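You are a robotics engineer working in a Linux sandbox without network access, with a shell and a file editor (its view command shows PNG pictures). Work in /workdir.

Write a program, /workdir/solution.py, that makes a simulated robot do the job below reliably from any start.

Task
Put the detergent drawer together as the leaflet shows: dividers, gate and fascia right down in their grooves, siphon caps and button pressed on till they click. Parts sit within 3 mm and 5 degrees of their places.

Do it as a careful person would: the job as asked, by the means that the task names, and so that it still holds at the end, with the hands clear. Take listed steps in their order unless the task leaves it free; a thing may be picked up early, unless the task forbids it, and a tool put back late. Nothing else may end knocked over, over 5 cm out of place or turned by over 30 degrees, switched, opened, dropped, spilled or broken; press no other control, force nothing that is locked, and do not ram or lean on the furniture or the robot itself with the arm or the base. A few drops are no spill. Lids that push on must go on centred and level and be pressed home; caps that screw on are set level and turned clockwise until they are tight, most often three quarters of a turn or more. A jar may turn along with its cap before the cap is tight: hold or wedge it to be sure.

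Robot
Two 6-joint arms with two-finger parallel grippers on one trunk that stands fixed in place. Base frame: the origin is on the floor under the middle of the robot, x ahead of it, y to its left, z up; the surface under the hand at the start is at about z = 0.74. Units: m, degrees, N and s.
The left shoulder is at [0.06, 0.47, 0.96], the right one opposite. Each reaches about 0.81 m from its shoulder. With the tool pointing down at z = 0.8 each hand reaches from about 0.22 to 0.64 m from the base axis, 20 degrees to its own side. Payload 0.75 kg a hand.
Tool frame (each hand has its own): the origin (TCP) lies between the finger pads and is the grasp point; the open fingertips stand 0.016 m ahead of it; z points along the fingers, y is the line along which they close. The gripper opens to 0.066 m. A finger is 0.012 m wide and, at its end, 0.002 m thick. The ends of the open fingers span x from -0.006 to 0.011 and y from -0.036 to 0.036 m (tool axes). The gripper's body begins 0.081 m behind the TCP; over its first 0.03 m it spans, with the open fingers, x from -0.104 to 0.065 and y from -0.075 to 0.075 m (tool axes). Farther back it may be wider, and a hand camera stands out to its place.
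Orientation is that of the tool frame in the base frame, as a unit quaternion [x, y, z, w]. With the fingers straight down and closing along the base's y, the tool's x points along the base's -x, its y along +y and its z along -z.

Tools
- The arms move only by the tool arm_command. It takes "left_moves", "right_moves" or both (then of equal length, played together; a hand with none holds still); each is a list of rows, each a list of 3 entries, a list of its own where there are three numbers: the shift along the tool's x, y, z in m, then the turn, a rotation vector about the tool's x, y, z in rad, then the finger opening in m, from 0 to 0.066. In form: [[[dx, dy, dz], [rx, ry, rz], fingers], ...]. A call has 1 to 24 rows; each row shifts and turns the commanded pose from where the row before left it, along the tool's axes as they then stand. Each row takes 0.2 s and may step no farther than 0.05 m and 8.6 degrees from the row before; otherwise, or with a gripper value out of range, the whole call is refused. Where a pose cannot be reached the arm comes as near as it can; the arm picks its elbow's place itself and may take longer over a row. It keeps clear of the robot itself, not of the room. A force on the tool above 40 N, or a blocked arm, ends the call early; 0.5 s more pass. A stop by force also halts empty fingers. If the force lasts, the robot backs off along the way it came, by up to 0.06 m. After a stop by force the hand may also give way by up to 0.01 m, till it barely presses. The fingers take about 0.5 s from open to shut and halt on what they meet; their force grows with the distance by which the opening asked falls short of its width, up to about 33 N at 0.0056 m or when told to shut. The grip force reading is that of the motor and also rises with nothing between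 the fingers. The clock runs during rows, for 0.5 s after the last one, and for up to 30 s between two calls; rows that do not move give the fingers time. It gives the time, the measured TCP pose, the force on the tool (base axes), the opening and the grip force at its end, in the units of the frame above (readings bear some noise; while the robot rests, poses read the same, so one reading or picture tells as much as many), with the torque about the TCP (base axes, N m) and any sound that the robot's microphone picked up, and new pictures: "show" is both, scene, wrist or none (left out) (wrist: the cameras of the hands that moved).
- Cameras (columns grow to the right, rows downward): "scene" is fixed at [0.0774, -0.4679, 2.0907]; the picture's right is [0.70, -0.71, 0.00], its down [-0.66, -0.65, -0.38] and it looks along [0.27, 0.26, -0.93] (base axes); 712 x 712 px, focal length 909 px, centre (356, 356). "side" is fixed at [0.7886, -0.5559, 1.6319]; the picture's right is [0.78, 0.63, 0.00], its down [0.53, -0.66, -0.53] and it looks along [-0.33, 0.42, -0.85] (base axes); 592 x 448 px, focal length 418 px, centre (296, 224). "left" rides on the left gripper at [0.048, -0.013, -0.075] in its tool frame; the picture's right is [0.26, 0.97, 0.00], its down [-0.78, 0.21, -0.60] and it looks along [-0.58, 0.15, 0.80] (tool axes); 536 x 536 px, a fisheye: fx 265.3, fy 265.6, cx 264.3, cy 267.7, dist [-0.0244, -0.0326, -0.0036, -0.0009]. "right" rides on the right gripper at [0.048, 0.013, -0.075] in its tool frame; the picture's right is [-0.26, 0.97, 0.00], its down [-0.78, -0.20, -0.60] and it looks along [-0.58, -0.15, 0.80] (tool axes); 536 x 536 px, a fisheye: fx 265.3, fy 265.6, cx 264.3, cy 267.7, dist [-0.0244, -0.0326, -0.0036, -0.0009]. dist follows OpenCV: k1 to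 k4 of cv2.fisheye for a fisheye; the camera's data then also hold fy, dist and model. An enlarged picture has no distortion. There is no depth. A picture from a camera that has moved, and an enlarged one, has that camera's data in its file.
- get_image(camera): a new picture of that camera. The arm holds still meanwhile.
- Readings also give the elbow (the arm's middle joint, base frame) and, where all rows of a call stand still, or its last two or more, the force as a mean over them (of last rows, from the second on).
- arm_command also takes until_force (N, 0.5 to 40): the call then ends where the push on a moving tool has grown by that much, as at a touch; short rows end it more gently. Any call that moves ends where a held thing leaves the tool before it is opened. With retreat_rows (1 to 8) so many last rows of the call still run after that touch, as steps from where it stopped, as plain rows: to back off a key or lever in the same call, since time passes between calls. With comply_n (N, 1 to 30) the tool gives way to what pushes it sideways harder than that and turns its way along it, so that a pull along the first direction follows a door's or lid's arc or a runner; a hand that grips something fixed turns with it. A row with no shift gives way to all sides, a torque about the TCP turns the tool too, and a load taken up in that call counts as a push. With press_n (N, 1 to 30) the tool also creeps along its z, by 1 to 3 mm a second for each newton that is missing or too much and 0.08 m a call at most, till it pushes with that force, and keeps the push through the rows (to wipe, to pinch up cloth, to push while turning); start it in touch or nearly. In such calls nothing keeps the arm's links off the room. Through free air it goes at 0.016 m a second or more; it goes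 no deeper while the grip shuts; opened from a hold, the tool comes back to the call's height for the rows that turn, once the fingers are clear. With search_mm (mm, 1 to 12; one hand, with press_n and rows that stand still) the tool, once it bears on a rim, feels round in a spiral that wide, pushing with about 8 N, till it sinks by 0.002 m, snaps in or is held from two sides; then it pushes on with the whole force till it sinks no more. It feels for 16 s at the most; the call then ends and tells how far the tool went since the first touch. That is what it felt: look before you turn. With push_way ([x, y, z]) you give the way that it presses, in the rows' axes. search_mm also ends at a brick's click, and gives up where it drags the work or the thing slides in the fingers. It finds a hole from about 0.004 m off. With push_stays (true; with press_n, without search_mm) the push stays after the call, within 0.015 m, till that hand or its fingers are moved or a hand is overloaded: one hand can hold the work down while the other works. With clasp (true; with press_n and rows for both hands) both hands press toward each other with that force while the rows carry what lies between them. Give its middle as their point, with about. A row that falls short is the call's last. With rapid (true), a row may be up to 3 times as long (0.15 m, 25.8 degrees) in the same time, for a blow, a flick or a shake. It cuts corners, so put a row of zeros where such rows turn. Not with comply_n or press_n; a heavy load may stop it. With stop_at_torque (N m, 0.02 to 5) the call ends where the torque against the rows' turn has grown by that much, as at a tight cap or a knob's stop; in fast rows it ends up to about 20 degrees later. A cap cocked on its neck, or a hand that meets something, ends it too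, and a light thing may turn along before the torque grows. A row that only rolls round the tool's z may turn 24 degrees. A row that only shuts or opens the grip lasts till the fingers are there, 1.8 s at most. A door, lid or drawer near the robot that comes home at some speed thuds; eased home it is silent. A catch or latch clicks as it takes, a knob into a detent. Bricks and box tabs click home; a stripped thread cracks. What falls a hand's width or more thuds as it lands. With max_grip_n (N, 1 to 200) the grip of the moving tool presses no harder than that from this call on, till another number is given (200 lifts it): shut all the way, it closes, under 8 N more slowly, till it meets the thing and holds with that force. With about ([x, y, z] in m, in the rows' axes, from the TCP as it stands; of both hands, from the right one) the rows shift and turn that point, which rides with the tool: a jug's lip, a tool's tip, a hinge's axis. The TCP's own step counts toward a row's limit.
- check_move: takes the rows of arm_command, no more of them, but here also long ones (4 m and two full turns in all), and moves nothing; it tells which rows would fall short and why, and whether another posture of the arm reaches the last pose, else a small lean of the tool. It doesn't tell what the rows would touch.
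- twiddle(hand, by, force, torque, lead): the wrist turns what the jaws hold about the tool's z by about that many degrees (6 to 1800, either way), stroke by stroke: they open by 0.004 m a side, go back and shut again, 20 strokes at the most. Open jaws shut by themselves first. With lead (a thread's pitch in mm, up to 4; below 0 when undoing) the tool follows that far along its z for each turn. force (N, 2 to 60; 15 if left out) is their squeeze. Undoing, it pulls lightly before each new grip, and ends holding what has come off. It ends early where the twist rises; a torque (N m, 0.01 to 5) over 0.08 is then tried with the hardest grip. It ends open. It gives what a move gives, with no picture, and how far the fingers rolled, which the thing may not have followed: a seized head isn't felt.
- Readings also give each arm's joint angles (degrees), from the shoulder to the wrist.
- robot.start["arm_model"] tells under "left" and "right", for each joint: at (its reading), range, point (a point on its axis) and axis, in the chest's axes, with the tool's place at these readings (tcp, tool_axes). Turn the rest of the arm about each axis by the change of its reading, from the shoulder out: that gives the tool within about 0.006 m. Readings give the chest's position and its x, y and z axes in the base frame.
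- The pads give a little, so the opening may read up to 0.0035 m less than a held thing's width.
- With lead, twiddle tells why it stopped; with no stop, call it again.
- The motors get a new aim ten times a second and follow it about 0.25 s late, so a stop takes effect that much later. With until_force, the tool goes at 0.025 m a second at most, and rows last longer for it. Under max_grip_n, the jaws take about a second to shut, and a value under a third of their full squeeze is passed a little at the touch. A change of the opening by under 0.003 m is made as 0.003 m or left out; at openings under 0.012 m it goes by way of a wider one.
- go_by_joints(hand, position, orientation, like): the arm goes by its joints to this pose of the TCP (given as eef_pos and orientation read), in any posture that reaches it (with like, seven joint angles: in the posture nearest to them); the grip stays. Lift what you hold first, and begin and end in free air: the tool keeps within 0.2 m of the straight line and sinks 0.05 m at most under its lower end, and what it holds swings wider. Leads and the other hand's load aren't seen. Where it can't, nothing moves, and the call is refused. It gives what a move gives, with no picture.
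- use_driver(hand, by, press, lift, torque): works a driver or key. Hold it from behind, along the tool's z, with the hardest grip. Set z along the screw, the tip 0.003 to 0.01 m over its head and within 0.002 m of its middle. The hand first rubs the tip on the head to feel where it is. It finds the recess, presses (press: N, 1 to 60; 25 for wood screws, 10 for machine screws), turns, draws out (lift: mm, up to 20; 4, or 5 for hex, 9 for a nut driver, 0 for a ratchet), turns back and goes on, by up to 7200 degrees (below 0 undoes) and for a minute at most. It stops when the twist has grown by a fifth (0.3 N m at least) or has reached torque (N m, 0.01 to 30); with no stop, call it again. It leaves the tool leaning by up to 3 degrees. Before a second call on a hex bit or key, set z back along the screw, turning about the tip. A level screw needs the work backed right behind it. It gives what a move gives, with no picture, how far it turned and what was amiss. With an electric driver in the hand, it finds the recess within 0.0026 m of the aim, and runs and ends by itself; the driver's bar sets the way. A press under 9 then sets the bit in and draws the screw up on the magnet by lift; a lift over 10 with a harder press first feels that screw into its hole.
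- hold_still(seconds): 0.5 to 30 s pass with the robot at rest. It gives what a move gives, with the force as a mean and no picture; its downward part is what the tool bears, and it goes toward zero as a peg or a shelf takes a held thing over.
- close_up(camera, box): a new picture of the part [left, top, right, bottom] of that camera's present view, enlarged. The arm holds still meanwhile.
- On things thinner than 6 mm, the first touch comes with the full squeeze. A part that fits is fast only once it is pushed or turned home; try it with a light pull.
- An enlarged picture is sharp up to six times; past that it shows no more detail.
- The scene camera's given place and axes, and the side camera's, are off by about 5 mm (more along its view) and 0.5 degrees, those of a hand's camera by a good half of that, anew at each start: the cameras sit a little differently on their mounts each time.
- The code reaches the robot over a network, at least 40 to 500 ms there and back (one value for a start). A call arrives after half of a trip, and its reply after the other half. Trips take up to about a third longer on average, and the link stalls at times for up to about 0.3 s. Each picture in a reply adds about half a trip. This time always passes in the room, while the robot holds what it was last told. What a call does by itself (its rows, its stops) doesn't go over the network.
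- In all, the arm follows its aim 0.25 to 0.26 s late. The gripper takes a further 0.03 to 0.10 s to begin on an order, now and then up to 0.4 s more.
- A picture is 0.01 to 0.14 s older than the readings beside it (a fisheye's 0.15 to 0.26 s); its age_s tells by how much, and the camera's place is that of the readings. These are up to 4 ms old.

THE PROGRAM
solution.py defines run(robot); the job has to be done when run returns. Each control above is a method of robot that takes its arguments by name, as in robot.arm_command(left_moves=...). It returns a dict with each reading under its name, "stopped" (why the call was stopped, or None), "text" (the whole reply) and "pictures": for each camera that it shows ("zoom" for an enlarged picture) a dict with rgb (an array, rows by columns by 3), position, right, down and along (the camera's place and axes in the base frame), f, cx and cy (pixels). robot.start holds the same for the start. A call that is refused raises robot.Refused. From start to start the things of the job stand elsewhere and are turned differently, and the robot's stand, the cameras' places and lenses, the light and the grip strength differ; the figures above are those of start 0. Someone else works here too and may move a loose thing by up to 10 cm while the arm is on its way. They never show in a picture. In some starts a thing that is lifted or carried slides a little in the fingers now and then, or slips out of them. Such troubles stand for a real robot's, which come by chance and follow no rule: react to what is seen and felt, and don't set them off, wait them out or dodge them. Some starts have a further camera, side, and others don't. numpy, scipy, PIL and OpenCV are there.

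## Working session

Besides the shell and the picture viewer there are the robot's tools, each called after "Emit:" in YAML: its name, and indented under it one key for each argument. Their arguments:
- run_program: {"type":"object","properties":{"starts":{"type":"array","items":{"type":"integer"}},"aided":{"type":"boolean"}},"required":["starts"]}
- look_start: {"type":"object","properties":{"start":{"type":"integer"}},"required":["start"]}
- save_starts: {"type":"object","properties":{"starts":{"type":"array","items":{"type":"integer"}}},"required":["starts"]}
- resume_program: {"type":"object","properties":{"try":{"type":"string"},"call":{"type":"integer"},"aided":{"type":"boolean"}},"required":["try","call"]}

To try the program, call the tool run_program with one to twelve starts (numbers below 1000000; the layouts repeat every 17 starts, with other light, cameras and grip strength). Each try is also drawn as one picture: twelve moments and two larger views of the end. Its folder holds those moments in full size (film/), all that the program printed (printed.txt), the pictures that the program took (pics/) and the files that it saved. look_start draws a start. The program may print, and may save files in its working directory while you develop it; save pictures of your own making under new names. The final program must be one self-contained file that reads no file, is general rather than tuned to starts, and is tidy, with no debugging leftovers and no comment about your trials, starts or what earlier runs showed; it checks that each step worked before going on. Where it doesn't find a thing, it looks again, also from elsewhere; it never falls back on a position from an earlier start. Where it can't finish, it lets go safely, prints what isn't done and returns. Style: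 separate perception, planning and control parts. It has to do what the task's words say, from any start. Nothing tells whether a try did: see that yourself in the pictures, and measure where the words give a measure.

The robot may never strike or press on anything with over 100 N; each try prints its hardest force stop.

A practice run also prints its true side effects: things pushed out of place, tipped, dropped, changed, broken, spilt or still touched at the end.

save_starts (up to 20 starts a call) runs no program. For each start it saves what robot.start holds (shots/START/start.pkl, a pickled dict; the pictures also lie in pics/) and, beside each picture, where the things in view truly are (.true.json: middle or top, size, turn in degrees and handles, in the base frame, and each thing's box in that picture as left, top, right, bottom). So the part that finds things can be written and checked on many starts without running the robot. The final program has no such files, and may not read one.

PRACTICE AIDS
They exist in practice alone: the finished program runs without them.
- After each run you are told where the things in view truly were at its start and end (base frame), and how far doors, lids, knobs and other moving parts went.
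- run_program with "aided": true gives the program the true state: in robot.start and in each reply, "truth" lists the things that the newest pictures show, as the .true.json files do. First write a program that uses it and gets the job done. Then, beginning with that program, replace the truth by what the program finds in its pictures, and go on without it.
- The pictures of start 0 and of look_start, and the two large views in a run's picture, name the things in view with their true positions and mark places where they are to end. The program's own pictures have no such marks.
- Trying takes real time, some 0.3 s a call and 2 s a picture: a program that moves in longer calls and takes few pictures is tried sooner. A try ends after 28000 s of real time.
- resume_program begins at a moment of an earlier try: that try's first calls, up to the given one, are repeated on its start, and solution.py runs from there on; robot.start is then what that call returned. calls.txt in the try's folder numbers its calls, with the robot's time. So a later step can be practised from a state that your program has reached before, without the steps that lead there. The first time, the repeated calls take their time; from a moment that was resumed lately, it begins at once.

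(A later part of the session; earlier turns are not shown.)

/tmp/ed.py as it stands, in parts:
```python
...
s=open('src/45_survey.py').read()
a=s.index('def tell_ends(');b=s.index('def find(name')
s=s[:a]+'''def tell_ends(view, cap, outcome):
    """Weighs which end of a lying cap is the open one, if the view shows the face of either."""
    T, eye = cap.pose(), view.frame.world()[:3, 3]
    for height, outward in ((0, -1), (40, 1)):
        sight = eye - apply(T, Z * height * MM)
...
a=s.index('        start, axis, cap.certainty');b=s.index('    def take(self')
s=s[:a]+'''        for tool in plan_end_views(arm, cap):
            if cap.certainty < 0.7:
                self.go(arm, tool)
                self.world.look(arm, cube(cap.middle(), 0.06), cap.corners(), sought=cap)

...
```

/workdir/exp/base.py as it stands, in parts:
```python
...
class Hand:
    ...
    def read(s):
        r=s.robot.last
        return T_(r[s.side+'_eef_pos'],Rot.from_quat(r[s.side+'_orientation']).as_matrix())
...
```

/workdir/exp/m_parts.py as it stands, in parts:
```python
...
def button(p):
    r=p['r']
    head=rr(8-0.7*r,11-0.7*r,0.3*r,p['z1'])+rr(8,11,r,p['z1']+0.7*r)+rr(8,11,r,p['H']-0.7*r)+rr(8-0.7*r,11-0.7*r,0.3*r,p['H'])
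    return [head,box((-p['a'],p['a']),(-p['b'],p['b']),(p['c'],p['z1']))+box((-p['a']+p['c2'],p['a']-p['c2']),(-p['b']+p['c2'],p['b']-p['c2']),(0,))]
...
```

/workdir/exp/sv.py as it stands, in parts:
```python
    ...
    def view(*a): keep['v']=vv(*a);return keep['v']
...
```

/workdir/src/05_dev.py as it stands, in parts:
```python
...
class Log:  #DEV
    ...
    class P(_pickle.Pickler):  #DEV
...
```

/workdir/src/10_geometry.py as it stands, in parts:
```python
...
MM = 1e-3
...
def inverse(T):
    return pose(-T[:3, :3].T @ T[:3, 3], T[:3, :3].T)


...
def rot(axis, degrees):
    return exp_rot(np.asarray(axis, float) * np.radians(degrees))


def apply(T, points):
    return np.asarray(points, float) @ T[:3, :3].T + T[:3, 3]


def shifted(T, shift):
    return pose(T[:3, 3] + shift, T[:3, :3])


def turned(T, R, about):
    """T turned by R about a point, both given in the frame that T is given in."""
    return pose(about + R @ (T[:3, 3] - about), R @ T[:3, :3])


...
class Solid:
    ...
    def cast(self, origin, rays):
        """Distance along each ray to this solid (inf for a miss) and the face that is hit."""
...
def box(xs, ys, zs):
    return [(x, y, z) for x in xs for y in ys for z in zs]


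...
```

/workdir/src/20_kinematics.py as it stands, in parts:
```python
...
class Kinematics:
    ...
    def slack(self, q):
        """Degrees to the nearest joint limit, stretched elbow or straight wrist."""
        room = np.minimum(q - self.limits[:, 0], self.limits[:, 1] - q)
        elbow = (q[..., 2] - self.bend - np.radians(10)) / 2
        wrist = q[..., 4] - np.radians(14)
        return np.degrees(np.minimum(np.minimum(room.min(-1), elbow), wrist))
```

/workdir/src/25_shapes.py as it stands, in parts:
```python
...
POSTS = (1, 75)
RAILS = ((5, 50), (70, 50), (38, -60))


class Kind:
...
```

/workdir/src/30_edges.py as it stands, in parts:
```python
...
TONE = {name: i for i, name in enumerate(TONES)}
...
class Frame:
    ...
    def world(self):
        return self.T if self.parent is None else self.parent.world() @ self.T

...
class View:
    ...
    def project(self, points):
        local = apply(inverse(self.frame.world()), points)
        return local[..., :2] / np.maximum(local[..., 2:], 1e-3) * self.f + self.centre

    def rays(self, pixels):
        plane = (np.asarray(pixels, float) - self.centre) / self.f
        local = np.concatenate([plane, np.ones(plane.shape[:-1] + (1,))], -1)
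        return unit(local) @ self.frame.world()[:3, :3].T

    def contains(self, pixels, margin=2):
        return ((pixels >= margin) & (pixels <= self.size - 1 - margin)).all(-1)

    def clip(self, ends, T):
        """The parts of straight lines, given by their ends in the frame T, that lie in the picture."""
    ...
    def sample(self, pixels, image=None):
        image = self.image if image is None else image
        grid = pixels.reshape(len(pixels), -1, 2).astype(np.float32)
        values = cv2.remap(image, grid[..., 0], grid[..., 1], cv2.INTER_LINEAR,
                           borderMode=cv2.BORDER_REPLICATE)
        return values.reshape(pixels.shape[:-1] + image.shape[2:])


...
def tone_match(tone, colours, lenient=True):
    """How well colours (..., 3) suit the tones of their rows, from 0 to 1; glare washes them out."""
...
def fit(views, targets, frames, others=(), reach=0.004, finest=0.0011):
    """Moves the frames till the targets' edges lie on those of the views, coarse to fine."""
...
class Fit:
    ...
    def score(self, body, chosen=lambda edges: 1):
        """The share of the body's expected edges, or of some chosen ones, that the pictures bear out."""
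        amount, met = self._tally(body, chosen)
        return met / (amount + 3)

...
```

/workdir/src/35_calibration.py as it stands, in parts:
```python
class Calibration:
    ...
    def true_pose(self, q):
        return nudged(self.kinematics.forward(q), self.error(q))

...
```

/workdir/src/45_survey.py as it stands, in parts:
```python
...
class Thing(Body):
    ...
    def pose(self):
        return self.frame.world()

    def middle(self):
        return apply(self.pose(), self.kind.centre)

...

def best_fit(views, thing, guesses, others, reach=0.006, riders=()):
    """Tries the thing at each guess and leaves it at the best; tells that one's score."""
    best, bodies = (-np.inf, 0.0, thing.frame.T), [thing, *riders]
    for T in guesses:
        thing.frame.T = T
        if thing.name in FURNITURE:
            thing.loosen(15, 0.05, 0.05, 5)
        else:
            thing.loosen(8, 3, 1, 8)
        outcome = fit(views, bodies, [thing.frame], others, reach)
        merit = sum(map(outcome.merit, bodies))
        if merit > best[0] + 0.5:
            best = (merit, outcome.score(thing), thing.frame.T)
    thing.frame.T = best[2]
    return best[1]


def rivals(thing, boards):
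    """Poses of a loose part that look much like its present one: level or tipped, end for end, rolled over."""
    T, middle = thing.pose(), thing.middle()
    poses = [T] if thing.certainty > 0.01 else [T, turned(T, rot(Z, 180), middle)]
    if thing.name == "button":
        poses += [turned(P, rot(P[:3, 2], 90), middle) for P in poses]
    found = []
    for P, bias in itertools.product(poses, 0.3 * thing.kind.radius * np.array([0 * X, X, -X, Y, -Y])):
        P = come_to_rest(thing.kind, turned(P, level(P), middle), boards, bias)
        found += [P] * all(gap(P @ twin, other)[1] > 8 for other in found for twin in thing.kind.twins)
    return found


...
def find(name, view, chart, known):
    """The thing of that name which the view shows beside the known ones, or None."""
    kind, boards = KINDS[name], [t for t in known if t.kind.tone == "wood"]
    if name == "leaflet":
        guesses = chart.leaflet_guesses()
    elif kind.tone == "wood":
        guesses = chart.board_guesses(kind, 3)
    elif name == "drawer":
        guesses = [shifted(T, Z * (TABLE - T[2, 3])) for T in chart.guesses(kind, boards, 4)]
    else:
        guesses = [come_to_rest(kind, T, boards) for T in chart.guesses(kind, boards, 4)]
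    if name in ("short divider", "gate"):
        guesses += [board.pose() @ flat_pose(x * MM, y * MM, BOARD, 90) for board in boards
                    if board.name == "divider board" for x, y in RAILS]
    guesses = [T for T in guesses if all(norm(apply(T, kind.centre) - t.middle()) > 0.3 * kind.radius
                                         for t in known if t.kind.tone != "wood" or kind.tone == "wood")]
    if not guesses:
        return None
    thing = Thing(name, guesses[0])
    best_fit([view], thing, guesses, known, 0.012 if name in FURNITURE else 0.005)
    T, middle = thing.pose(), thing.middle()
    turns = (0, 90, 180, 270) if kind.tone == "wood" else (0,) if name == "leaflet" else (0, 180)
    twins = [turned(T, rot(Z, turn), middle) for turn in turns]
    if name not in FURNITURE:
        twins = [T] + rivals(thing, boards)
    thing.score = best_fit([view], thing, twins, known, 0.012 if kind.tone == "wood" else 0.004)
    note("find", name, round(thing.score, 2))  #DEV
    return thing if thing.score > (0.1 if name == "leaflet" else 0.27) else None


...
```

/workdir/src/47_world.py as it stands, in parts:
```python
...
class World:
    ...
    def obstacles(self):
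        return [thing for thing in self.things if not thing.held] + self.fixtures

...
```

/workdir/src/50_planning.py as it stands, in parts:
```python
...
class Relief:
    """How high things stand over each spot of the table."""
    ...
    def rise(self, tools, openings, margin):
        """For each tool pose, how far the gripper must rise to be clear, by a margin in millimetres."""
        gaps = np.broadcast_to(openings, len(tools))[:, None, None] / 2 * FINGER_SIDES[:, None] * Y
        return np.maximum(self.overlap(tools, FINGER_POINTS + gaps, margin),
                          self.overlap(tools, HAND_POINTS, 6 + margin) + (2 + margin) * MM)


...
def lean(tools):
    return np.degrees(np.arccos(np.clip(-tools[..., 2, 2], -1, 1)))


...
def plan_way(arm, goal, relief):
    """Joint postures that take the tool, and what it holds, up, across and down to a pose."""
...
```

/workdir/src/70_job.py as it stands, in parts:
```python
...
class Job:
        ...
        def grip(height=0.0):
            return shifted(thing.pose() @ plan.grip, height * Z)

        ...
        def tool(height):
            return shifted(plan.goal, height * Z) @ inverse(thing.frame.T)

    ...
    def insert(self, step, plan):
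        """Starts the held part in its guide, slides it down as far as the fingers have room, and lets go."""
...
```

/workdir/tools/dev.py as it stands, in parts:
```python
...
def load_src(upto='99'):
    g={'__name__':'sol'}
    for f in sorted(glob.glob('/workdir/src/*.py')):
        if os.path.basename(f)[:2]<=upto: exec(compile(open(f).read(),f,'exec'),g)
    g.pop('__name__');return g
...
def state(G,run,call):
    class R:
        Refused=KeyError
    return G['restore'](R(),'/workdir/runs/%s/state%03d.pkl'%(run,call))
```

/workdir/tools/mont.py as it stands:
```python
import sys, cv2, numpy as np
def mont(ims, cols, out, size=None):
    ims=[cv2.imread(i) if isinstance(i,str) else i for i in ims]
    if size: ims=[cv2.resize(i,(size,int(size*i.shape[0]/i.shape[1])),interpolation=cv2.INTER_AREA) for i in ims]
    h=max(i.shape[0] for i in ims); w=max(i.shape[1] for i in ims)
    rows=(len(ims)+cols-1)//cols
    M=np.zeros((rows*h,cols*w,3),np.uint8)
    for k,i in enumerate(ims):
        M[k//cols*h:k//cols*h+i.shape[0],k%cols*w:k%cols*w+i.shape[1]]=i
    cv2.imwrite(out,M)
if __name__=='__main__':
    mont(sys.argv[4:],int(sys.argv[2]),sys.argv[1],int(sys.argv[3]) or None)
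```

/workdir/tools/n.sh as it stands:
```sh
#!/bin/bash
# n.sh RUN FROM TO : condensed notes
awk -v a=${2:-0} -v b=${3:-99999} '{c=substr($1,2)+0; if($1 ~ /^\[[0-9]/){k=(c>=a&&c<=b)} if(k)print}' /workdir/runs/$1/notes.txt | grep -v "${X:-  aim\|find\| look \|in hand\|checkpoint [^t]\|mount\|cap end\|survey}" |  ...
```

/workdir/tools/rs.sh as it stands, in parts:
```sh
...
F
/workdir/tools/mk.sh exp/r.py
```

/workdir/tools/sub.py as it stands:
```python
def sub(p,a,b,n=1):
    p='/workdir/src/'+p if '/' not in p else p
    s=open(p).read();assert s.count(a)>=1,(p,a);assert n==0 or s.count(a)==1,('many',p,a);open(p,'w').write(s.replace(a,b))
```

```bash
cd /workdir && for s in 1 4 10 11 12 13 14 15; do r=035_start$s; c=$(grep "next fascia" runs/$r/notes.txt | head -1 | sed 's/^\[\([0-9]*\).*/\1/'); echo "== $r"; tools/n.sh $r $c 9999 | grep -v "slid to\|slide to\|gripped" | awk '/rel/{if($0~/rel/){l=$0; split($0,a,/[\[\]]/); split(a[4],b," "); if(b[3]>4)next}}1' | cut -c1-110 | head -${N:-22}; done
```

```text
== 035_start1
[444 835s] off seat button 0.56 [-0.09 0.04 0.67] 0.733
[444 835s] next fascia -1.7 -2.7 best -1.5
[448 850s] take fascia left -1.68 lean 16.0 [-6. 5.03 69.97] 0.012 0.013
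[470 883s] rel [-3.53 -3.74 2.6 -2.65 -4.06 11.46] 1.0
[473 887s] rel [ 0.91 1.28 -13.91 1.06 0.96 -4.86] 9.9
[473 887s] down 0.000
[476 892s] rel [ 0.34 0.8 -46.4 0.96 0.79 -45.32] 50.6
[479 897s] off seat fascia 0.81 [0.2 0.21 1.21] 1.669
== 035_start4
[446 849s] off seat button 0.5 [-0.11 -0.06 0.27] 0.296
[446 849s] next fascia -2.1 -2.1 best -1.7
[450 864s] take fascia left -2.13 lean 10.0 [-6. 3.95 70.56] 0.012 0.013
[478 913s] rel [-2.93 -3.13 2.72 -2. -3.51 12.57] 1.4
[481 917s] rel [ 0.69 1.02 -12.36 0.59 0.78 -4.53] 10.5
[481 917s] down 0.000
[484 922s] rel [ -0.61 -0.11 -45.96 -0.29 -0.12 -47.21] 55.0
[487 928s] off seat fascia 0.67 [0.02 0.28 2.41] 3.189
[490 933s] off seat fascia 0.71 [0.02 0.21 3.36] 4.392
[494 942s] pressed 6 0.0 [ 1.22 -0.79 -7.3 ] [-0.5 0.6 7.72]
[498 946s] off seat fascia 0.76 [-0.05 0.23 4.77] 5.924
== 035_start10
[394 706s] off seat button 0.5 [-0.24 -0.13 0.65] 0.699
[394 706s] next fascia -1.4 -2.4 best -1.4
[398 719s] take fascia left -1.42 lean 22.0 [-6. 6.03 69.24] 0.012 0.013
[417 746s] rel [-3.66 -4.04 3.66 -2.38 -4.37 12.71] 0.8
[420 750s] rel [ 0.18 0.9 -13.46 -0.25 0.45 -2.8 ] 10.5
[420 750s] down 0.000
[423 755s] rel [ -0.78 0.57 -45.25 -0.48 0.56 -46.16] 54.3
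[426 761s] off seat fascia 0.79 [-0.14 0.42 1.75] 2.080
[429 766s] off seat fascia 0.88 [0.11 0.35 3.28] 4.257
[433 775s] pressed 6 0.0 [-0.05 -0.33 -7.72] [-0.63 1.29 7.9 ]
[437 780s] off seat fascia 0.8 [-0.08 0.24 4.89] 6.360
== 035_start11
[393 965s] off seat button 0.52 [-0.14 -0.09 0.32] 0.348
[393 965s] next fascia -2.8 -2.8 best -1.9
[397 981s] lengthwise drawer 2.850 [ 4. -3. 6. -4. -0. -5. 0. -7. -3. -7. -3.]
[397 981s] take fascia left -2.59 lean 1.0 [-6. 2.8 71. ] 0.012 0.013
[417 1017s] rel [-3.87 -3.07 3.47 -2.54 -3.37 12.15] 1.3
[422 1025s] rel [-3.64 -3.84 3.92 -2.67 -4.12 12.36] 0.6
[425 1030s] rel [ -0.44 0.65 -14.14 -0.35 0.34 -5.36] 13.2
[425 1030s] down 0.000
[428 1036s] rel [ 0.01 0.09 -46.81 -0.3 0.09 -47.43] 55.2
[431 1043s] off seat fascia 0.81 [-0.24 0.39 1.04] 1.733
== 035_start12
[442 803s] off seat button 0.65 [-0.35 0.05 -0.77] -0.703
[442 803s] next fascia -1.5 -1.5 best -1.4
[446 814s] take fascia left -1.55 lean 24.0 [-6. 6.03 69.24] 0.012 0.013
[466 840s] rel [-3.01 -3.66 2.64 -2.25 -3.95 11.14] 0.5
[469 844s] rel [ -0.06 1.01 -13.19 -0.03 0.61 -3.04] 10.3
[469 844s] down 0.000
[472 849s] rel [ -1.16 0.3 -44.55 -1.08 0.29 -46.42] 55.8
[475 854s] off seat fascia 0.74 [-0.24 0.21 1.91] 2.691
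[478 859s] heights [31.82 33.82 28.71 5.46 -0.89 -7.53]
[478 859s] off seat fascia 0.78 [0.02 0.27 5.72] 6.135
[482 868s] pressed 6 0.0 [ 0.69 -0.9 -9.85] [-0.33 0.35 7.44]
[486 872s] off seat fascia 0.78 [-0.19 0.14 4.89] 5.555
== 035_start13
[553 1156s] off seat button 0.44 [ 0.21 -0.07 0.68] 0.712
[553 1156s] next fascia -1.7 -1.8 best -1.4
[558 1171s] take fascia left -1.77 lean 16.0 [-6. 5.03 69.97] 0.012 0.013
[581 1208s] rel [-3.55 -3.82 3.12 -2.62 -4.14 12.04] 0.4
[584 1212s] rel [ 0.33 0.52 -12.72 -0.48 0.19 -3.68] 11.8
[584 1212s] down 0.000
[587 1218s] rel [ -0.26 0.15 -44.99 -0.16 0.13 -47.02] 54.5
[590 1224s] off seat fascia 0.85 [-0.05 0.41 2.06] 3.097
[593 1230s] off seat fascia 0.84 [-0.01 0.47 2.92] 3.968
[597 1240s] pressed 6 0.0 [ 0.16 -0.34 -4.73] [-0.6 0.53 8.25]
[601 1245s] off seat fascia 0.83 [-0.19 0.4 3.41] 4.474
== 035_start14
[495 1202s] off seat button 0.51 [-0.25 -0.05 -0.09] -0.064
[495 1202s] next fascia None -inf best -inf
[500 1222s] take fascia left -4.55 lean 38.0 [ 15.96 -62.7 36.09] 0.008 0.013
[510 1239s] set down at [0.44 0.3 0.74] [0. 0. 1.]
[520 1263s] next fascia None -inf best -1.4
[525 1282s] take drawer right -1.76 lean 0.0 [ 72.2 -56.5 46. ] 0.003 0.013
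[540 1318s] next fascia -2.0 -2.0 best -1.5
[544 1333s] take fascia left -1.87 lean 29.0 [-6. -2.08 71.19] 0.012 0.013
[565 1375s] rel [-4.06 -4.12 3.69 -2.45 -4.38 11.73] 0.6
[568 1380s] rel [ 0.24 0.39 -13.28 -0.14 0.13 -5.22] 12.7
[568 1380s] down 0.000
[571 1387s] rel [ 0.06 -0.57 -46.4 -0.02 -0.57 -47.77] 55.0
[574 1394s] off seat fascia 0.7 [-0. -0.14 1.85] 2.153
[578 1407s] off seat fascia 0.84 [-0.06 0.16 3.43] 4.040
[583 1420s] pressed 6 12.0 [ 1.34 1.27 -5.47] [-1.7 -1.93 6.64]
[587 1426s] off seat fascia 0.86 [ 0.17 -0.11 3.15] 3.420
== 035_start15
[430 762s] off seat button 0.37 [-0.01 -0.1 0.25] 0.286
[430 762s] next fascia -4.4 -4.4 best -3.4
[434 774s] take fascia left -4.7 lean 26.0 [-6. -6.03 69.24] 0.012 0.013
[456 809s] rel [-3.26 4.34 3.46 -2.82 4.63 11.97] 0.8
[459 812s] rel [-0.67 1.86 -8.85 -0.81 2.19 0.18] 8.6
[462 815s] rel [ -0.77 1.69 -10.76 -0.85 2.16 0.09] 8.8
[465 816s] rel [ -0.85 1.34 -12.97 -0.87 2. -0.09] 10.9
[468 818s] rel [ -0.9 -0.37 -18.4 -0.6 0.73 -1.76] 16.4
[468 818s] down 0.000
[471 822s] rel [ -1.97 -2.44 -30.87 -3.11 2.61 4.45] 31.0
[482 837s] rel [-3.47 3.32 3.36 -2.02 3.64 12.15] 0.9
[485 840s] rel [-1.33 0.25 -7.84 -1.17 0.66 2.39] 7.1
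[488 843s] rel [-1.19 0.48 -9.19 -0.94 0.94 1.56] 7.8
[491 844s] rel [ -1.24 0.33 -11.82 -0.85 1.04 1.54] 10.5
[494 846s] rel [ -1.59 1.45 -15.2 -0.8 2.41 0.29] 14.6
[508 866s] rel [-2.15 2.56 2.81 -0.79 2.92 12.24] 1.2
[511 869s] rel [-1.74 1.91 -5.19 -1.48 2.19 3.14] 9.3
[514 871s] rel [-1.49 2.04 -6.91 -1.24 2.41 2.77] 9.1
[517 873s] rel [ -1.19 0.8 -10.67 -0.98 1.55 3.02] 11.5
[520 875s] rel [ -1.2 -0.4 -15.51 -0.78 0.99 3.16] 16.4
[530 886s] rel [-5.55 4.33 3. -3.62 4.7 12.39] 2.0
[536 895s] rel [-4.68 5.25 3.94 -3.19 5.59 13.07] 1.8
```

```bash
cd /workdir && cat > exp/entries.py <<'E'
import sys,re,glob,numpy as np,collections
np.set_printoptions(precision=1,suppress=True,linewidth=200)
tot=collections.defaultdict(lambda:[0,0,0])
for run in sorted(sum([glob.glob('runs/%s*'%a) for a in sys.argv[1:]],[])):
    try: L=open(run+'/notes.txt').read().splitlines()
    except: continue
    name=None;att=[];cur=None
    def flush(ok):
        global att
        if att:
            tot[name][0]+=1;tot[name][1]+=len(att)==1 and ok;tot[name][2]+=ok
            if len(att)>1 or not ok or len(att[0])>3: print(run[5:],name,'OK' if ok else 'FAIL',' | '.join(' '.join('%.1f,%.1f'%(-r[2],-r[5]) for r in a[1:]) for a in att))
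        att=[]
    for l in L:
        m=re.match(r'\[\d+ \d+s\] (.*)',l)
        if not m: continue
        t=m.group(1)
        if t.startswith('next'): flush(False);name=re.match(r'next ([a-z ]+?) (None|-?\d)',t).group(1)
        elif t.startswith('rel'):
            r=np.array(t[t.index('[')+1:t.index(']')].split(),float)
            if r[2]>20 and min(r[2],r[5])>20: att.append([r]);
            elif att:
                if r[2]>1.5 and len(att[-1])==1: att[-1][0]=r
                else: att[-1].append(r)
        elif t.startswith('checkpoint released'): flush(True)
        elif t.startswith('TROUBLE'): flush(False);print(run[5:],'   T:',t[8:],l.split(']')[0][1:])
print(dict(tot))
E
python3 exp/entries.py 035 | cut -c1-200
```

```text
035_start1 short divider OK 5.8,1.4 5.2,0.7 6.5,1.9 42.5,42.9
035_start1    T: the right arm cannot go that way 301 581s
035_start1    T: the right arm cannot go that way 318 617s
035_start1    T: the button is not where it was 362 696s
035_start1    T: the button is not where it was 385 737s
035_start10 long divider OK 0.2,-12.6 -4.4,-10.6 9.1,2.8 41.7,40.9
035_start10 short divider OK 5.3,0.1 5.1,-0.2 4.6,-0.6 4.8,-0.6 | 5.0,-0.2 6.3,1.4 6.0,1.1 5.8,0.7 | 5.9,1.1 6.9,1.7 43.7,42.7
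035_start11 long divider OK -0.8,-7.2 9.6,2.7 43.3,43.6
035_start11 short divider OK 6.3,1.5 9.3,4.7 43.7,43.5
035_start11 short divider OK 5.6,0.9 5.1,-0.1 5.9,0.3 6.2,0.4 | 6.9,2.2 42.9,42.9
035_start12 long divider OK -1.3,-8.7 -3.1,-9.5 10.3,3.2 42.5,42.4
035_start13    T: the cap has moved 253 561s
035_start13 button OK -0.0,-0.0 -0.0,-0.0 | -0.9,-0.9 -0.8,-0.8 | -0.1,-0.1 -0.8,-0.8 | -0.8,-0.8 -0.8,-0.8 | 6.2,6.2 8.8,8.8
035_start14 short divider OK 5.7,1.1 5.5,0.8 5.3,0.3 5.0,-0.2 | 3.2,-1.4 5.0,0.4 5.2,0.5 4.7,-0.2 | 3.0,-1.6 3.4,-1.6 3.4,-1.7 | 7.7,3.1 32.2,32.3
035_start14 cover OK -0.5,-0.8 2.9,2.8 3.9,3.9
035_start15 gate OK -1.1,-6.1 -0.5,-4.6 -0.6,-4.6 | -1.4,-5.1 -1.7,-7.0 -3.1,-7.1 5.8,1.5 40.9,40.0
035_start15 fascia FAIL 8.8,-0.2 10.8,-0.1 13.0,0.1 18.4,1.8 30.9,-4.5 | 7.8,-2.4 9.2,-1.6 11.8,-1.5 15.2,-0.3 | 5.2,-3.1 6.9,-2.8 10.7,-3.0 15.5,-3.2 | 6.3,-2.7 7.4,-2.7 9.4,-2.9 14.6,-3.0
035_start15    T: the drawer is not where it was 555 910s
035_start15    T: there is no way to get the fascia to its place 565 917s
035_start15    T: there is no way to get the fascia to its place 579 917s
035_start15    T: there is no way to get the fascia to its place 593 917s
035_start15    T: there is no way to get the fascia to its place 602 917s
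035_start15    T: there is no room to lay down the fascia 611 917s
035_start15    T: there is no room to lay down the fascia 620 917s
035_start15    T: there is no room to lay down the fascia 634 917s
035_start16 cap OK 1.0,1.0 6.2,6.2 14.6,14.6
035_start16    T: the right arm cannot go that way 346 661s
035_start16    T: the button is not right down 417 784s
035_start16    T: the button is not right down 485 912s
035_start16    T: the button is not right down 554 1042s
035_start16    T: the button is not right down 623 1173s
035_start4 long divider OK 1.7,-10.7 -5.5,-10.1 10.8,5.7 42.0,40.3
035_start4 gate OK -1.2,-5.6 5.7,0.6 5.4,0.6 5.8,1.1 5.8,1.1 | 5.0,0.8 6.8,1.9 42.7,42.9
{'long divider': [9, 9, 9], 'short divider': [18, 15, 18], 'gate': [9, 7, 9], 'cap': [18, 18, 18], 'cover': [9, 9, 9], 'button': [9, 8, 9], 'fascia': [8, 7, 7]}
```

```bash
cd /workdir && cat src/20_kinematics.py src/35_calibration.py; cat > exp/q2.py <<'E'
import sys;sys.path.insert(0,'tools')
from dev import *
G=load_src();globals().update(G)
for run,call in (('035_start1',301),('035_start1',318),('035_start16',346)):
    J,ex=state(G,run,call);arm=J.arms[1];goal=arm.snags[-1] if arm.snags else None
    print(run,call,'holds',arm.holds and arm.holds.name,'at',arm.tool()[:3,3],np.degrees(arm.q).round(),'goal',goal is not None and goal[:3,3])
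    if goal is None: continue
    relief=Relief(J.world.obstacles());goal=shifted(goal, Z * np.clip(relief.rise(goal[None], arm.opening, 4)[0] + 0.006, 0, 0.1))
    p=np.array(plan_way(arm,goal,relief));s=arm.kinematics.slack(p);k=s.argmin()
    print(len(p),k,s[k],np.degrees(p[k]).round(),arm.calibration.true_pose(p[k])[:3,3],'last',np.degrees(p[-1]).round(),s[-1])
E
python3 exp/q2.py
```

```text
# ======================================================================================
# The arm's joints
# ======================================================================================

class Kinematics:
    """One arm: turn, shoulder, elbow, forearm roll, wrist and tool roll, in radians."""

    def __init__(self, model, chest):
        points = np.array(model["point"]) + chest
        self.shoulder = points[1]
        upper = points[3] - points[1]
        self.upper, self.fore = norm(upper), norm(points[5] - points[3])
        self.hand = norm(np.array(model["tcp"]) + chest - points[5])
        outward = np.cross(model["axis"][1], Z)
        self.bend = np.arctan2(upper @ outward, upper[2]) - np.radians(model["at"][1])
        self.limits = np.radians(np.delete(model["range"], 2, axis=0))
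        sense = np.sign(model["axis"][0][2])
        self.sense = np.array([sense, 1, 1, sense, 1, sense])

    def from_reading(self, angles):
        return np.radians(np.delete(angles, 2)) * self.sense

    def links(self, q):
        """The tool's pose, and a point and the direction of each joint's axis."""
        base = exp_rot(Z * q[0])
        elbow = self.shoulder + self.upper * (base @ exp_rot(Y * (q[1] + self.bend)))[:, 2]
        forearm = base @ exp_rot(Y * (q[1] + q[2]))
        wrist = elbow + self.fore * forearm[:, 2]
        rolled = forearm @ exp_rot(Z * q[3])
        R = rolled @ exp_rot(Y * q[4]) @ exp_rot(Z * q[5])
        points = np.array([self.shoulder, self.shoulder, elbow, wrist, wrist, wrist])
        axes = np.array([Z, base[:, 1], base[:, 1], forearm[:, 2], rolled[:, 1], R[:, 2]])
        return pose(wrist + self.hand * R[:, 2], R), points, axes

    def forward(self, q):
        return self.links(q)[0]

    def jacobian(self, q):
        """Nudge of the tool for a turn of each joint."""
        T, points, axes = self.links(q)
        return np.c_[np.cross(axes, T[:3, 3] - points) @ T[:3, :3], axes @ T[:3, :3]].T

    def solve(self, T):
        """Joint angles for poses (..., 4, 4); out of reach the arm is stretched toward them."""
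        R = T[..., :3, :3]
        wrist = T[..., :3, 3] - self.hand * R[..., 2] - self.shoulder
        turn = np.arctan2(wrist[..., 1], wrist[..., 0])
        reach = np.minimum(norm(wrist, axis=-1), self.upper + self.fore - 0.002)
        slant = np.arctan2(np.hypot(wrist[..., 0], wrist[..., 1]), wrist[..., 2])
        spare = (self.upper ** 2 - self.fore ** 2) / reach
        upper = slant - np.arccos(np.clip((reach + spare) / (2 * self.upper), -1, 1))
        fore = slant + np.arccos(np.clip((reach - spare) / (2 * self.fore), -1, 1))
        c, s, cf, sf = np.cos(turn), np.sin(turn), np.cos(fore), np.sin(fore)
        forearm = np.stack([np.stack([c * cf, s * cf, -sf], -1), np.stack([-s, c, 0 * c], -1),
                            np.stack([c * sf, s * sf, cf], -1)], -2)
        W = forearm @ R
        return np.stack([turn, upper - self.bend, fore - upper + self.bend,
                         np.arctan2(W[..., 1, 2], W[..., 0, 2]), np.arccos(np.clip(W[..., 2, 2], -1, 1)),
                         np.arctan2(W[..., 2, 1], -W[..., 2, 0])], -1)

    def slack(self, q):
        """Degrees to the nearest joint limit, stretched elbow or straight wrist."""
        room = np.minimum(q - self.limits[:, 0], self.limits[:, 1] - q)
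        elbow = (q[..., 2] - self.bend - np.radians(10)) / 2
        wrist = q[..., 4] - np.radians(14)
        return np.degrees(np.minimum(np.minimum(room.min(-1), elbow), wrist))
class Calibration:
    """Learns where a tool truly is, given its readings, from what its camera sees.

    The error is a sum of joint offsets, offsets fixed in the room and in the tool, a part that
    drifts as the posture changes, and play, which any small move may change.
    """

    STEADY = np.r_[np.radians([1.0, 1.2, 1.5, 3.0, 3.0, 3.0]), [0.012, 0.012, 0.008], np.radians([0.7] * 3),
                   np.full(3, 0.003), np.radians([0.7] * 3)]
    DRIFT = np.r_[np.full(3, 0.0018), np.radians([0.6] * 3)]
    PLAY = np.r_[np.full(3, 0.0006), np.radians([0.3] * 3)]

    def __init__(self, kinematics, q):
        self.kinematics, self.q = kinematics, q
        self.state = np.zeros(30)
        self.covariance = np.diag(np.r_[self.STEADY, self.DRIFT, self.PLAY] ** 2)

    def _fading(self, q):
        way = np.degrees(norm(q - self.q))
        return np.r_[np.ones(18), np.full(6, np.exp(-way / 60)), np.full(6, np.exp(-way / 1.5))]

    def _basis(self, q):
        R = self.kinematics.forward(q)[:3, :3]
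        room = np.kron(np.eye(2), R.T)
        J = self.kinematics.jacobian(q)
        return np.hstack([J, room, np.eye(6), room, room])

    def error(self, q):
        return self._basis(q) @ (self.state * self._fading(q))

    def true_pose(self, q):
        return nudged(self.kinematics.forward(q), self.error(q))

    def joints_for(self, T):
        """The joint readings at which the tool truly stands at T."""
        q = self.kinematics.solve(T)
        for _ in range(5):
            q = self.kinematics.solve(T @ inverse(nudged(np.eye(4), self.error(q))))
        return q

    def rough_joints_for(self, tools):
        """Like joints_for, for many poses at once, and by the steady part of the error alone."""
        poses = tools @ inverse(nudged(np.eye(4), self.state[12:18]))
        poses[:, :3, 3] -= self.state[6:9]
        poses[:, :3, :3] = exp_rot(-self.state[9:12]) @ poses[:, :3, :3]
        return self.kinematics.solve(poses) - self.state[:6]

    def move_to(self, q):
        fading = self._fading(q)
        fresh = np.r_[np.zeros(18), self.DRIFT, self.PLAY] ** 2 * (1 - fading ** 2)
        self.state = self.state * fading
        self.covariance = self.covariance * np.outer(fading, fading) + np.diag(fresh)
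        self.q = q

    def uncertainty(self):
        A = self._basis(self.q)
        return A @ self.covariance @ A.T

    def learn(self, T, covariance):
        """Takes in a fit of the tool's pose that began from this calibration's own belief."""
        A, prior = self._basis(self.q), self.uncertainty()
        gain = self.covariance @ A.T @ np.linalg.inv(prior)
        self.state = self.state + gain @ (difference(self.kinematics.forward(self.q), T) - A @ self.state)
        self.covariance = self.covariance - 0.97 * gain @ (prior - covariance) @ gain.T
035_start1 301 holds None at [ 0.34 -0.37  0.78] [ 26.  13. 139. -33.  20.  35.] goal [ 0.35 -0.37  0.84]
5 0 8.241464420822368 [ 26.  10. 139. -29.  22.  31.] [ 0.34 -0.37  0.8 ] last [ 25.   5. 133. -17.  38.  16.] 23.7420018971309
035_start1 318 holds None at [ 0.34 -0.37  0.79] [  25.   12.  136.  -20.   28. -160.] goal [ 0.34 -0.37  0.84]
3 1 11.749286938371243 [  25.    8.  136.  -17.   32. -163.] [ 0.34 -0.37  0.81] last [  26.    4.  135.  -18.   37. -163.] 12.065084118784851
035_start16 346 holds button at [ 0.33 -0.56  0.82] [-25.   9. 132.  16.  41.  60.] goal [ 0.49 -0.1   0.85]
50 39 0.09465525550894273 [  45.   47.   21.  -13.  101. -137.] [ 0.49 -0.1   1.04] last [  45.   44.   63.  -14.   64. -130.] 20.718609416011276
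```

```bash
cd /workdir && cat src/27_gripper.py; cat > exp/q3.py <<'E'
import sys;sys.path.insert(0,'tools')
from dev import *
G=load_src();globals().update(G)
for run,call in (('035_start15',555),('035_start15',565)):
    J,ex=state(G,run,call);arm=[a for a in J.arms if a.holds][0];t=arm.holds
    print(arm.side,t.may_seat,inverse(t.frame.T)[:3,3]/MM,inverse(t.frame.T)[:3,:3],t.grip[:3,:3],arm.width)
    print('lean when upright',lean(inverse(t.frame.T)))
E
python3 exp/q3.py; tools/n.sh 035_start15 520 570
```

```text
# ======================================================================================
# The gripper, and the ways it can hold things (millimetres)
# ======================================================================================

WIDEST = 0.066
FINGERTIP = np.array([2.8, 0, 16]) * MM
PADS = np.array([2.8, 0, 9]) * MM
DOWN = np.diag([-1.0, 1.0, -1.0])


def finger_corners(side, half_gap, grown=0.0):
    tip = box((-2.2 - grown, 7.9 + grown), (-grown, 1.65 + grown), (16 + grown,))
    root = box((-22.9 - grown, 20.2 + grown), (5.7 - grown, 27.5 + grown), (-44,))
    return [(x, side * (half_gap + y), z) for x, y, z in tip + root]


def finger_shapes(width):
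    """What the fingers hide from the hand's camera."""
    half_gap = max(width / 2 / MM, 0.5) - 0.5
    roots = [box((-25, 27), (side * half_gap, side * (half_gap + 45)), (-65, -41)) for side in (-1, 1)]
    return solids("robot", *(finger_corners(side, half_gap, 0.7) for side in (-1, 1)), *roots)


def lattice(corners, counts):
    """Points on the skin of a warped box, whose corners come in the order that box() gives."""
    shares = np.stack(np.meshgrid(*(np.linspace(0, 1, n) for n in counts), indexing="ij"), -1).reshape(-1, 3)
    shares = shares[((shares == 0) | (shares == 1)).any(1)]
    weights = [np.where(corner, shares, 1 - shares).prod(1) for corner in itertools.product((0, 1), repeat=3)]
    return np.transpose(weights) @ np.array(corners) * MM


FINGER_POINTS = np.vstack([lattice(finger_corners(side, 0), (19, 5, 2)) for side in (-1, 1)])
FINGER_SIDES = np.repeat([-1.0, 1.0], len(FINGER_POINTS) // 2)
HAND_POINTS = np.vstack([lattice(box((-30, 30), (-62, 62), (-70, -44)), (6, 11, 2)),
                         lattice(box((-35, 45), (-75, 75), (-95, -70)), (7, 13, 2)),
                         lattice(box((45, 66), (-28, 28), (-90, -62)), (3, 6, 3)),
                         lattice(box((-104, -35), (-24, 24), (-135, -88)), (7, 5, 4)),
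                         lattice(box((-40, 40), (-40, 40), (-240, -95)), (4, 4, 7))])
HAND_CORNERS = np.array(box((-30, 30), (-62, 0, 62), (-44,)) + box((-35, 45), (-75, 75), (-70,))
                        + box((66, -104), (-26, 26), (-75, -135)) + box((-40, 40), (-40, 40), (-160, -240))
                        + box((3,), (-25, 25), (16, -14))) * MM


def tool_turns(closing, approach, tilts):
    for tilt, y in itertools.product(tilts, (closing, -closing)):
        z = rot(closing, tilt) @ approach
        yield np.c_[np.cross(y, z), y, z]


def pinches(point, closing, width, inset=8, tilts=np.arange(-45, 46, 7.5), room=13, penalty=0.0):
    """Grips from above whose pads meet at a point, so far in from the fingertips, leaning about the closing line."""
    return [(pose(np.array(point) * MM - R @ (FINGERTIP - Z * inset * MM), R), width * MM, room * MM, penalty, True)
            for R in tool_turns(closing, -Z, tilts)]


def nips(point, closing, width, face, room=13, penalty=1.5, seats=True):
    """Shallow grips on a thing that lies with this face up: the fingertips go no deeper than the point."""
    grips = []
    for R in tool_turns(closing, -face, (0, -30, 30, -37.5, 37.5, -45, 45, -52.5, 52.5)):
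        corner = FINGERTIP - 0.005 * X * np.sign(np.round(R[:, 0] @ face, 3))
        grips.append((pose(np.array(point) * MM - R @ corner, R), width * MM, room * MM, penalty, seats))
    return grips


def round_pinches(height, closing, width, inset):
    """Grips from any side on a small thing, and less liked ones for tight spots."""
    tilts = np.arange(-90, 91, 7.5)
    return (pinches((0, 0, height), closing, width, inset, tilts)
            + pinches((0, 0, height), closing, width, inset - 2, tilts, room=7, penalty=1.2))


ALL_ROUND, BY_15, STEEP = np.arange(-180, 180, 7.5), np.arange(-45, 46, 15), np.arange(30, 61, 5)
PINCHES = {
    "drawer": [pinches((x, 56.5 * s, 38), Y, 3, tilts=BY_15) for x in (-75, 14, 75) for s in (-1, 1)]
              + [pinches((113.5 * s, y, 38), X, 3, tilts=BY_15) for y in (-28, 28) for s in (-1, 1)],
    "long divider": [pinches((x, 0, 35), Y, 3, 9, penalty=0.5 * (x != 14)) for x in (14, -56, 58)]
                    + [nips((x, 1.9 * s, 32), X, 8.6, s * Y, seats=False) for x, s in GROOVES],
    "short divider": [pinches((0, 0, 35), Y, 3, 9), pinches((14, 0, 37), Y, 3, 9, STEEP, penalty=1.5),
                      nips((0, -1.3, 33), X, 53, Y, room=11)],
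    "gate": [pinches((0, 0, 42), Y, 3, 9), pinches((4, 0, 45), Y, 3, 9, STEEP, penalty=1.5),
             nips((0, -1.3, 46), X, 22, Y), nips((0, -1.3, 31), X, 53, Y, 11, 2)],
    "cap": [round_pinches(29, Y, 16, 5), pinches((0, 0, 14), Y, 16, 3, (-90, 90), 7, 2),
            pinches((0, 0, 34), Y, 16, 3, np.arange(-90, 91, 15), 7, 2)],
    "cover": [pinches((0, 0, 16), Y, 5.6, 4.5), pinches((0, 0, 17), Y, 5.6, 3.5, penalty=0.3)],
    "button": [round_pinches(20, Y, 22, 4.5), round_pinches(20, X, 16, 4.5),
               nips((2, 0, 19), Y, 22, X, 8, 2), nips((0, 2, 19), X, 16, Y, 8, 2)],
    "fascia": [pinches((-6, 0, 62), X, 12, 7)]
              + [nips((-5, 58.5 * s, 22), Y, 33, -X, seats=False) for s in (-1, 1)]
              + [nips((1, 62.7 * s, 30), Y, 8.6, X, seats=False) for s in (-1, 1)],
}


class Grips:
    """Tool poses in a thing's frame, the widths they hold, how much wider the fingers come to them,
    how little they are liked, and whether the thing can be put into the drawer with them."""

    def __init__(self, *columns):
        self.columns = columns
        self.poses, self.widths, self.rooms, self.penalties, self.seats = columns

    def __getitem__(self, rows):
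        return Grips(*(column[rows] for column in self.columns))

    def __len__(self):
        return len(self.widths)


def gather(grips):
    return Grips(*(np.array(column) for column in zip(*grips)))


GRIPS = {name: gather((twin @ T, *rest) for twin in KINDS[name].twins for family in families for T, *rest in family)
         for name, families in PINCHES.items()}
left True [ -5.85 -11.19  60.21] [[ 0.    1.   -0.01]
 [ 0.43  0.01  0.9 ]
 [ 0.9  -0.   -0.43]] [[ 0.    1.    0.  ]
 [ 0.92  0.    0.38]
 [ 0.38  0.   -0.92]] 0.0111
lean when upright 64.75238996909495
left True [ -5.85 -11.19  60.21] [[ 0.    1.   -0.01]
 [ 0.43  0.01  0.9 ]
 [ 0.9  -0.   -0.43]] [[ 0.    1.    0.  ]
 [ 0.92  0.    0.38]
 [ 0.38  0.   -0.92]] 0.0111
lean when upright 64.75238996909495
[520 875s] rel [ -1.2 -0.4 -15.51 -0.78 0.99 3.16] 16.4
[524 879s] rel [-3.08 5.83 25.73 -2.31 6.27 36.26] 22.2
[527 883s] rel [-6.42 7.17 7.44 -4.73 7.49 16.27] 1.9
[530 886s] rel [-5.55 4.33 3. -3.62 4.7 12.39] 2.0
[536 895s] rel [-4.68 5.25 3.94 -3.19 5.59 13.07] 1.8
[539 897s] rel [-4.26 3.7 2.05 -3.04 4.02 11.03] 0.8
[542 900s] rel [-0.42 3.21 -6.27 -0.14 3.53 2.68] 4.1
[545 903s] rel [-0.59 3.07 -7.42 -0.4 3.48 2.71] 4.7
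[548 904s] rel [-0.66 2.79 -9.45 -0.46 3.4 2.93] 5.7
[551 906s] rel [ -1.08 1.94 -14.57 -0.64 3.16 2.98] 10.7
[555 910s] TROUBLE the drawer is not where it was
[555 910s] checkpoint trouble
[565 917s] next fascia None -inf best -inf
[565 917s] TROUBLE there is no way to get the fascia to its place
[565 917s] checkpoint trouble
```

```bash
cd /workdir && cat exp/sv.py; cat > exp/p1.py <<'E'
import sys;sys.path.insert(0,'/workdir/tools')
from sub import sub
sub('45_survey.py','''def best_fit(views, thing, guesses, others, reach=0.006, riders=()):
    """Tries the thing at each guess and leaves it at the best; tells that one's score."""''','''def likeness(view, thing, others):
    """How well a vivid thing's outline matches the patch of its colour: shared area over joint area."""
    eye, spots = view.frame.world()[:3, 3], np.linspace(-1.7, 1.7, 45) * thing.kind.radius
    pixels = view.project(thing.middle()) + np.array(box(spots, spots)) * view.f / norm(thing.middle() - eye)
    shown = view.contains(pixels)
    inside = shown & (cast([thing, *others, *view.blockers], eye, view.rays(pixels))[3] == 0)
    tone, colours = np.full(len(pixels), TONE[thing.kind.tone]), view.sample(pixels)
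    shared, joint = inside & (tone_match(tone, colours) > 0.3), inside | shown & (tone_match(tone, colours, False) > 0.6)
    return shared.sum() / max(joint.sum(), 1)


def best_fit(view, thing, guesses, others, reach=0.006, riders=()):
    """Tries the thing at each guess and leaves it at the best; tells that one's score."""''')
sub('45_survey.py','''        outcome = fit(views, bodies, [thing.frame], others, reach)
        merit = sum(map(outcome.merit, bodies))
''','''        outcome = fit([view], bodies, [thing.frame], others, reach)
        merit = sum(map(outcome.merit, bodies))
        if thing.name == "button":
            merit += 40 * likeness(view, thing, others) - 3 * wobbles(thing, others)
''')
sub('45_survey.py','''def rivals(thing, boards):''','''def wobbles(button, others):
    """Whether the button stands on its stem outside the block that can hold it so."""
    blocks = [apply(board.pose(), BLOCK) for board in others if board.name == "siphon board"]
    return button.pose()[2, 2] > 0.8 and all(norm(block - button.middle()) > 0.015 for block in blocks)


def rivals(thing, boards):''')
sub('45_survey.py','''        poses += [turned(P, rot(P[:3, 2], 90), middle) for P in poses]
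''','''        poses += [turned(T, rot(Z, yaw) @ rest @ T[:3, :3].T, middle) for rest in thing.kind.rests for yaw in range(0, 360, 24)]
''')
sub('25_shapes.py','''RAILS = ((5, 50), (70, 50), (38, -60))
''','''RAILS = ((5, 50), (70, 50), (38, -60))
BLOCK = np.array([70, -70, 22]) * MM
''')
E
python3 exp/p1.py; sed -i 's/best_fit(\[view\], /best_fit(view, /' src/*.py; grep -n "best_fit" src/*.py; sed -n 1,60p src/10_geometry.py | grep -A6 "def box"; grep -A8 "^def box" src/10_geometry.py
```

```text
import sys,time;sys.path.insert(0,'tools')
from dev import *
G=load_src();globals().update(G)
tiles=[]
for run in sys.argv[1:]:
    r=Replay(run,0);w=World(r);t=time.time()
    keep={};vv=w.camera.view
    def view(*a): keep['v']=vv(*a);return keep['v']
    w.camera.view=view
    try: w.survey([s.name for s in leaflet_steps()])
    except Trouble as e: print(run,e);continue
    print(run[5:],len(w.things),' '.join('%s:%.2f'%(t.name[:5],t.score) for t in w.things),w.edge,round(time.time()-t))
    v=keep['v'];im=np.clip(v.rgb[:,:,::-1],0,255).astype(np.uint8).copy()
    for t in w.things:
        for s in t.solids: cv2.polylines(im,[cv2.convexHull(np.round(v.project(apply(t.pose(),s.corners))).astype(np.int32))],True,(255,0,255),1,cv2.LINE_AA)
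    px=v.project(np.vstack([t.corners() for t in w.things if t.name!='leaflet']));a,b=np.maximum(px.min(0)-40,0).astype(int),(px.max(0)+40).astype(int)
    cv2.imwrite('view/sv_%s.jpg'%run[5:],im[a[1]:b[1],a[0]:b[0]])
src/45_survey.py:257:def best_fit(view, thing, guesses, others, reach=0.006, riders=()):
src/45_survey.py:344:    best_fit(view, thing, guesses, known, 0.012 if name in FURNITURE else 0.005)
src/45_survey.py:350:    thing.score = best_fit(view, thing, twins, known, 0.012 if kind.tone == "wood" else 0.004)
src/47_world.py:76:        drawer.score = best_fit(view, drawer, [drawer.pose()] + guesses, [], 0.012, parts)
src/47_world.py:139:                best_fit(view, sought, [sought.pose()] + rivals(sought, self.boards), seen, 0.003)
def box(xs, ys, zs):
    return [(x, y, z) for x in xs for y in ys for z in zs]


def lathe(profile, x=0.0, y=0.0, sides=24):
    """Corners of a body of revolution about z from (radius, z) pairs."""
    angles = np.linspace(0, 2 * np.pi, sides, endpoint=False)
    return [(x + r * np.cos(a), y + r * np.sin(a), z) for r, z in profile for a in angles]
```

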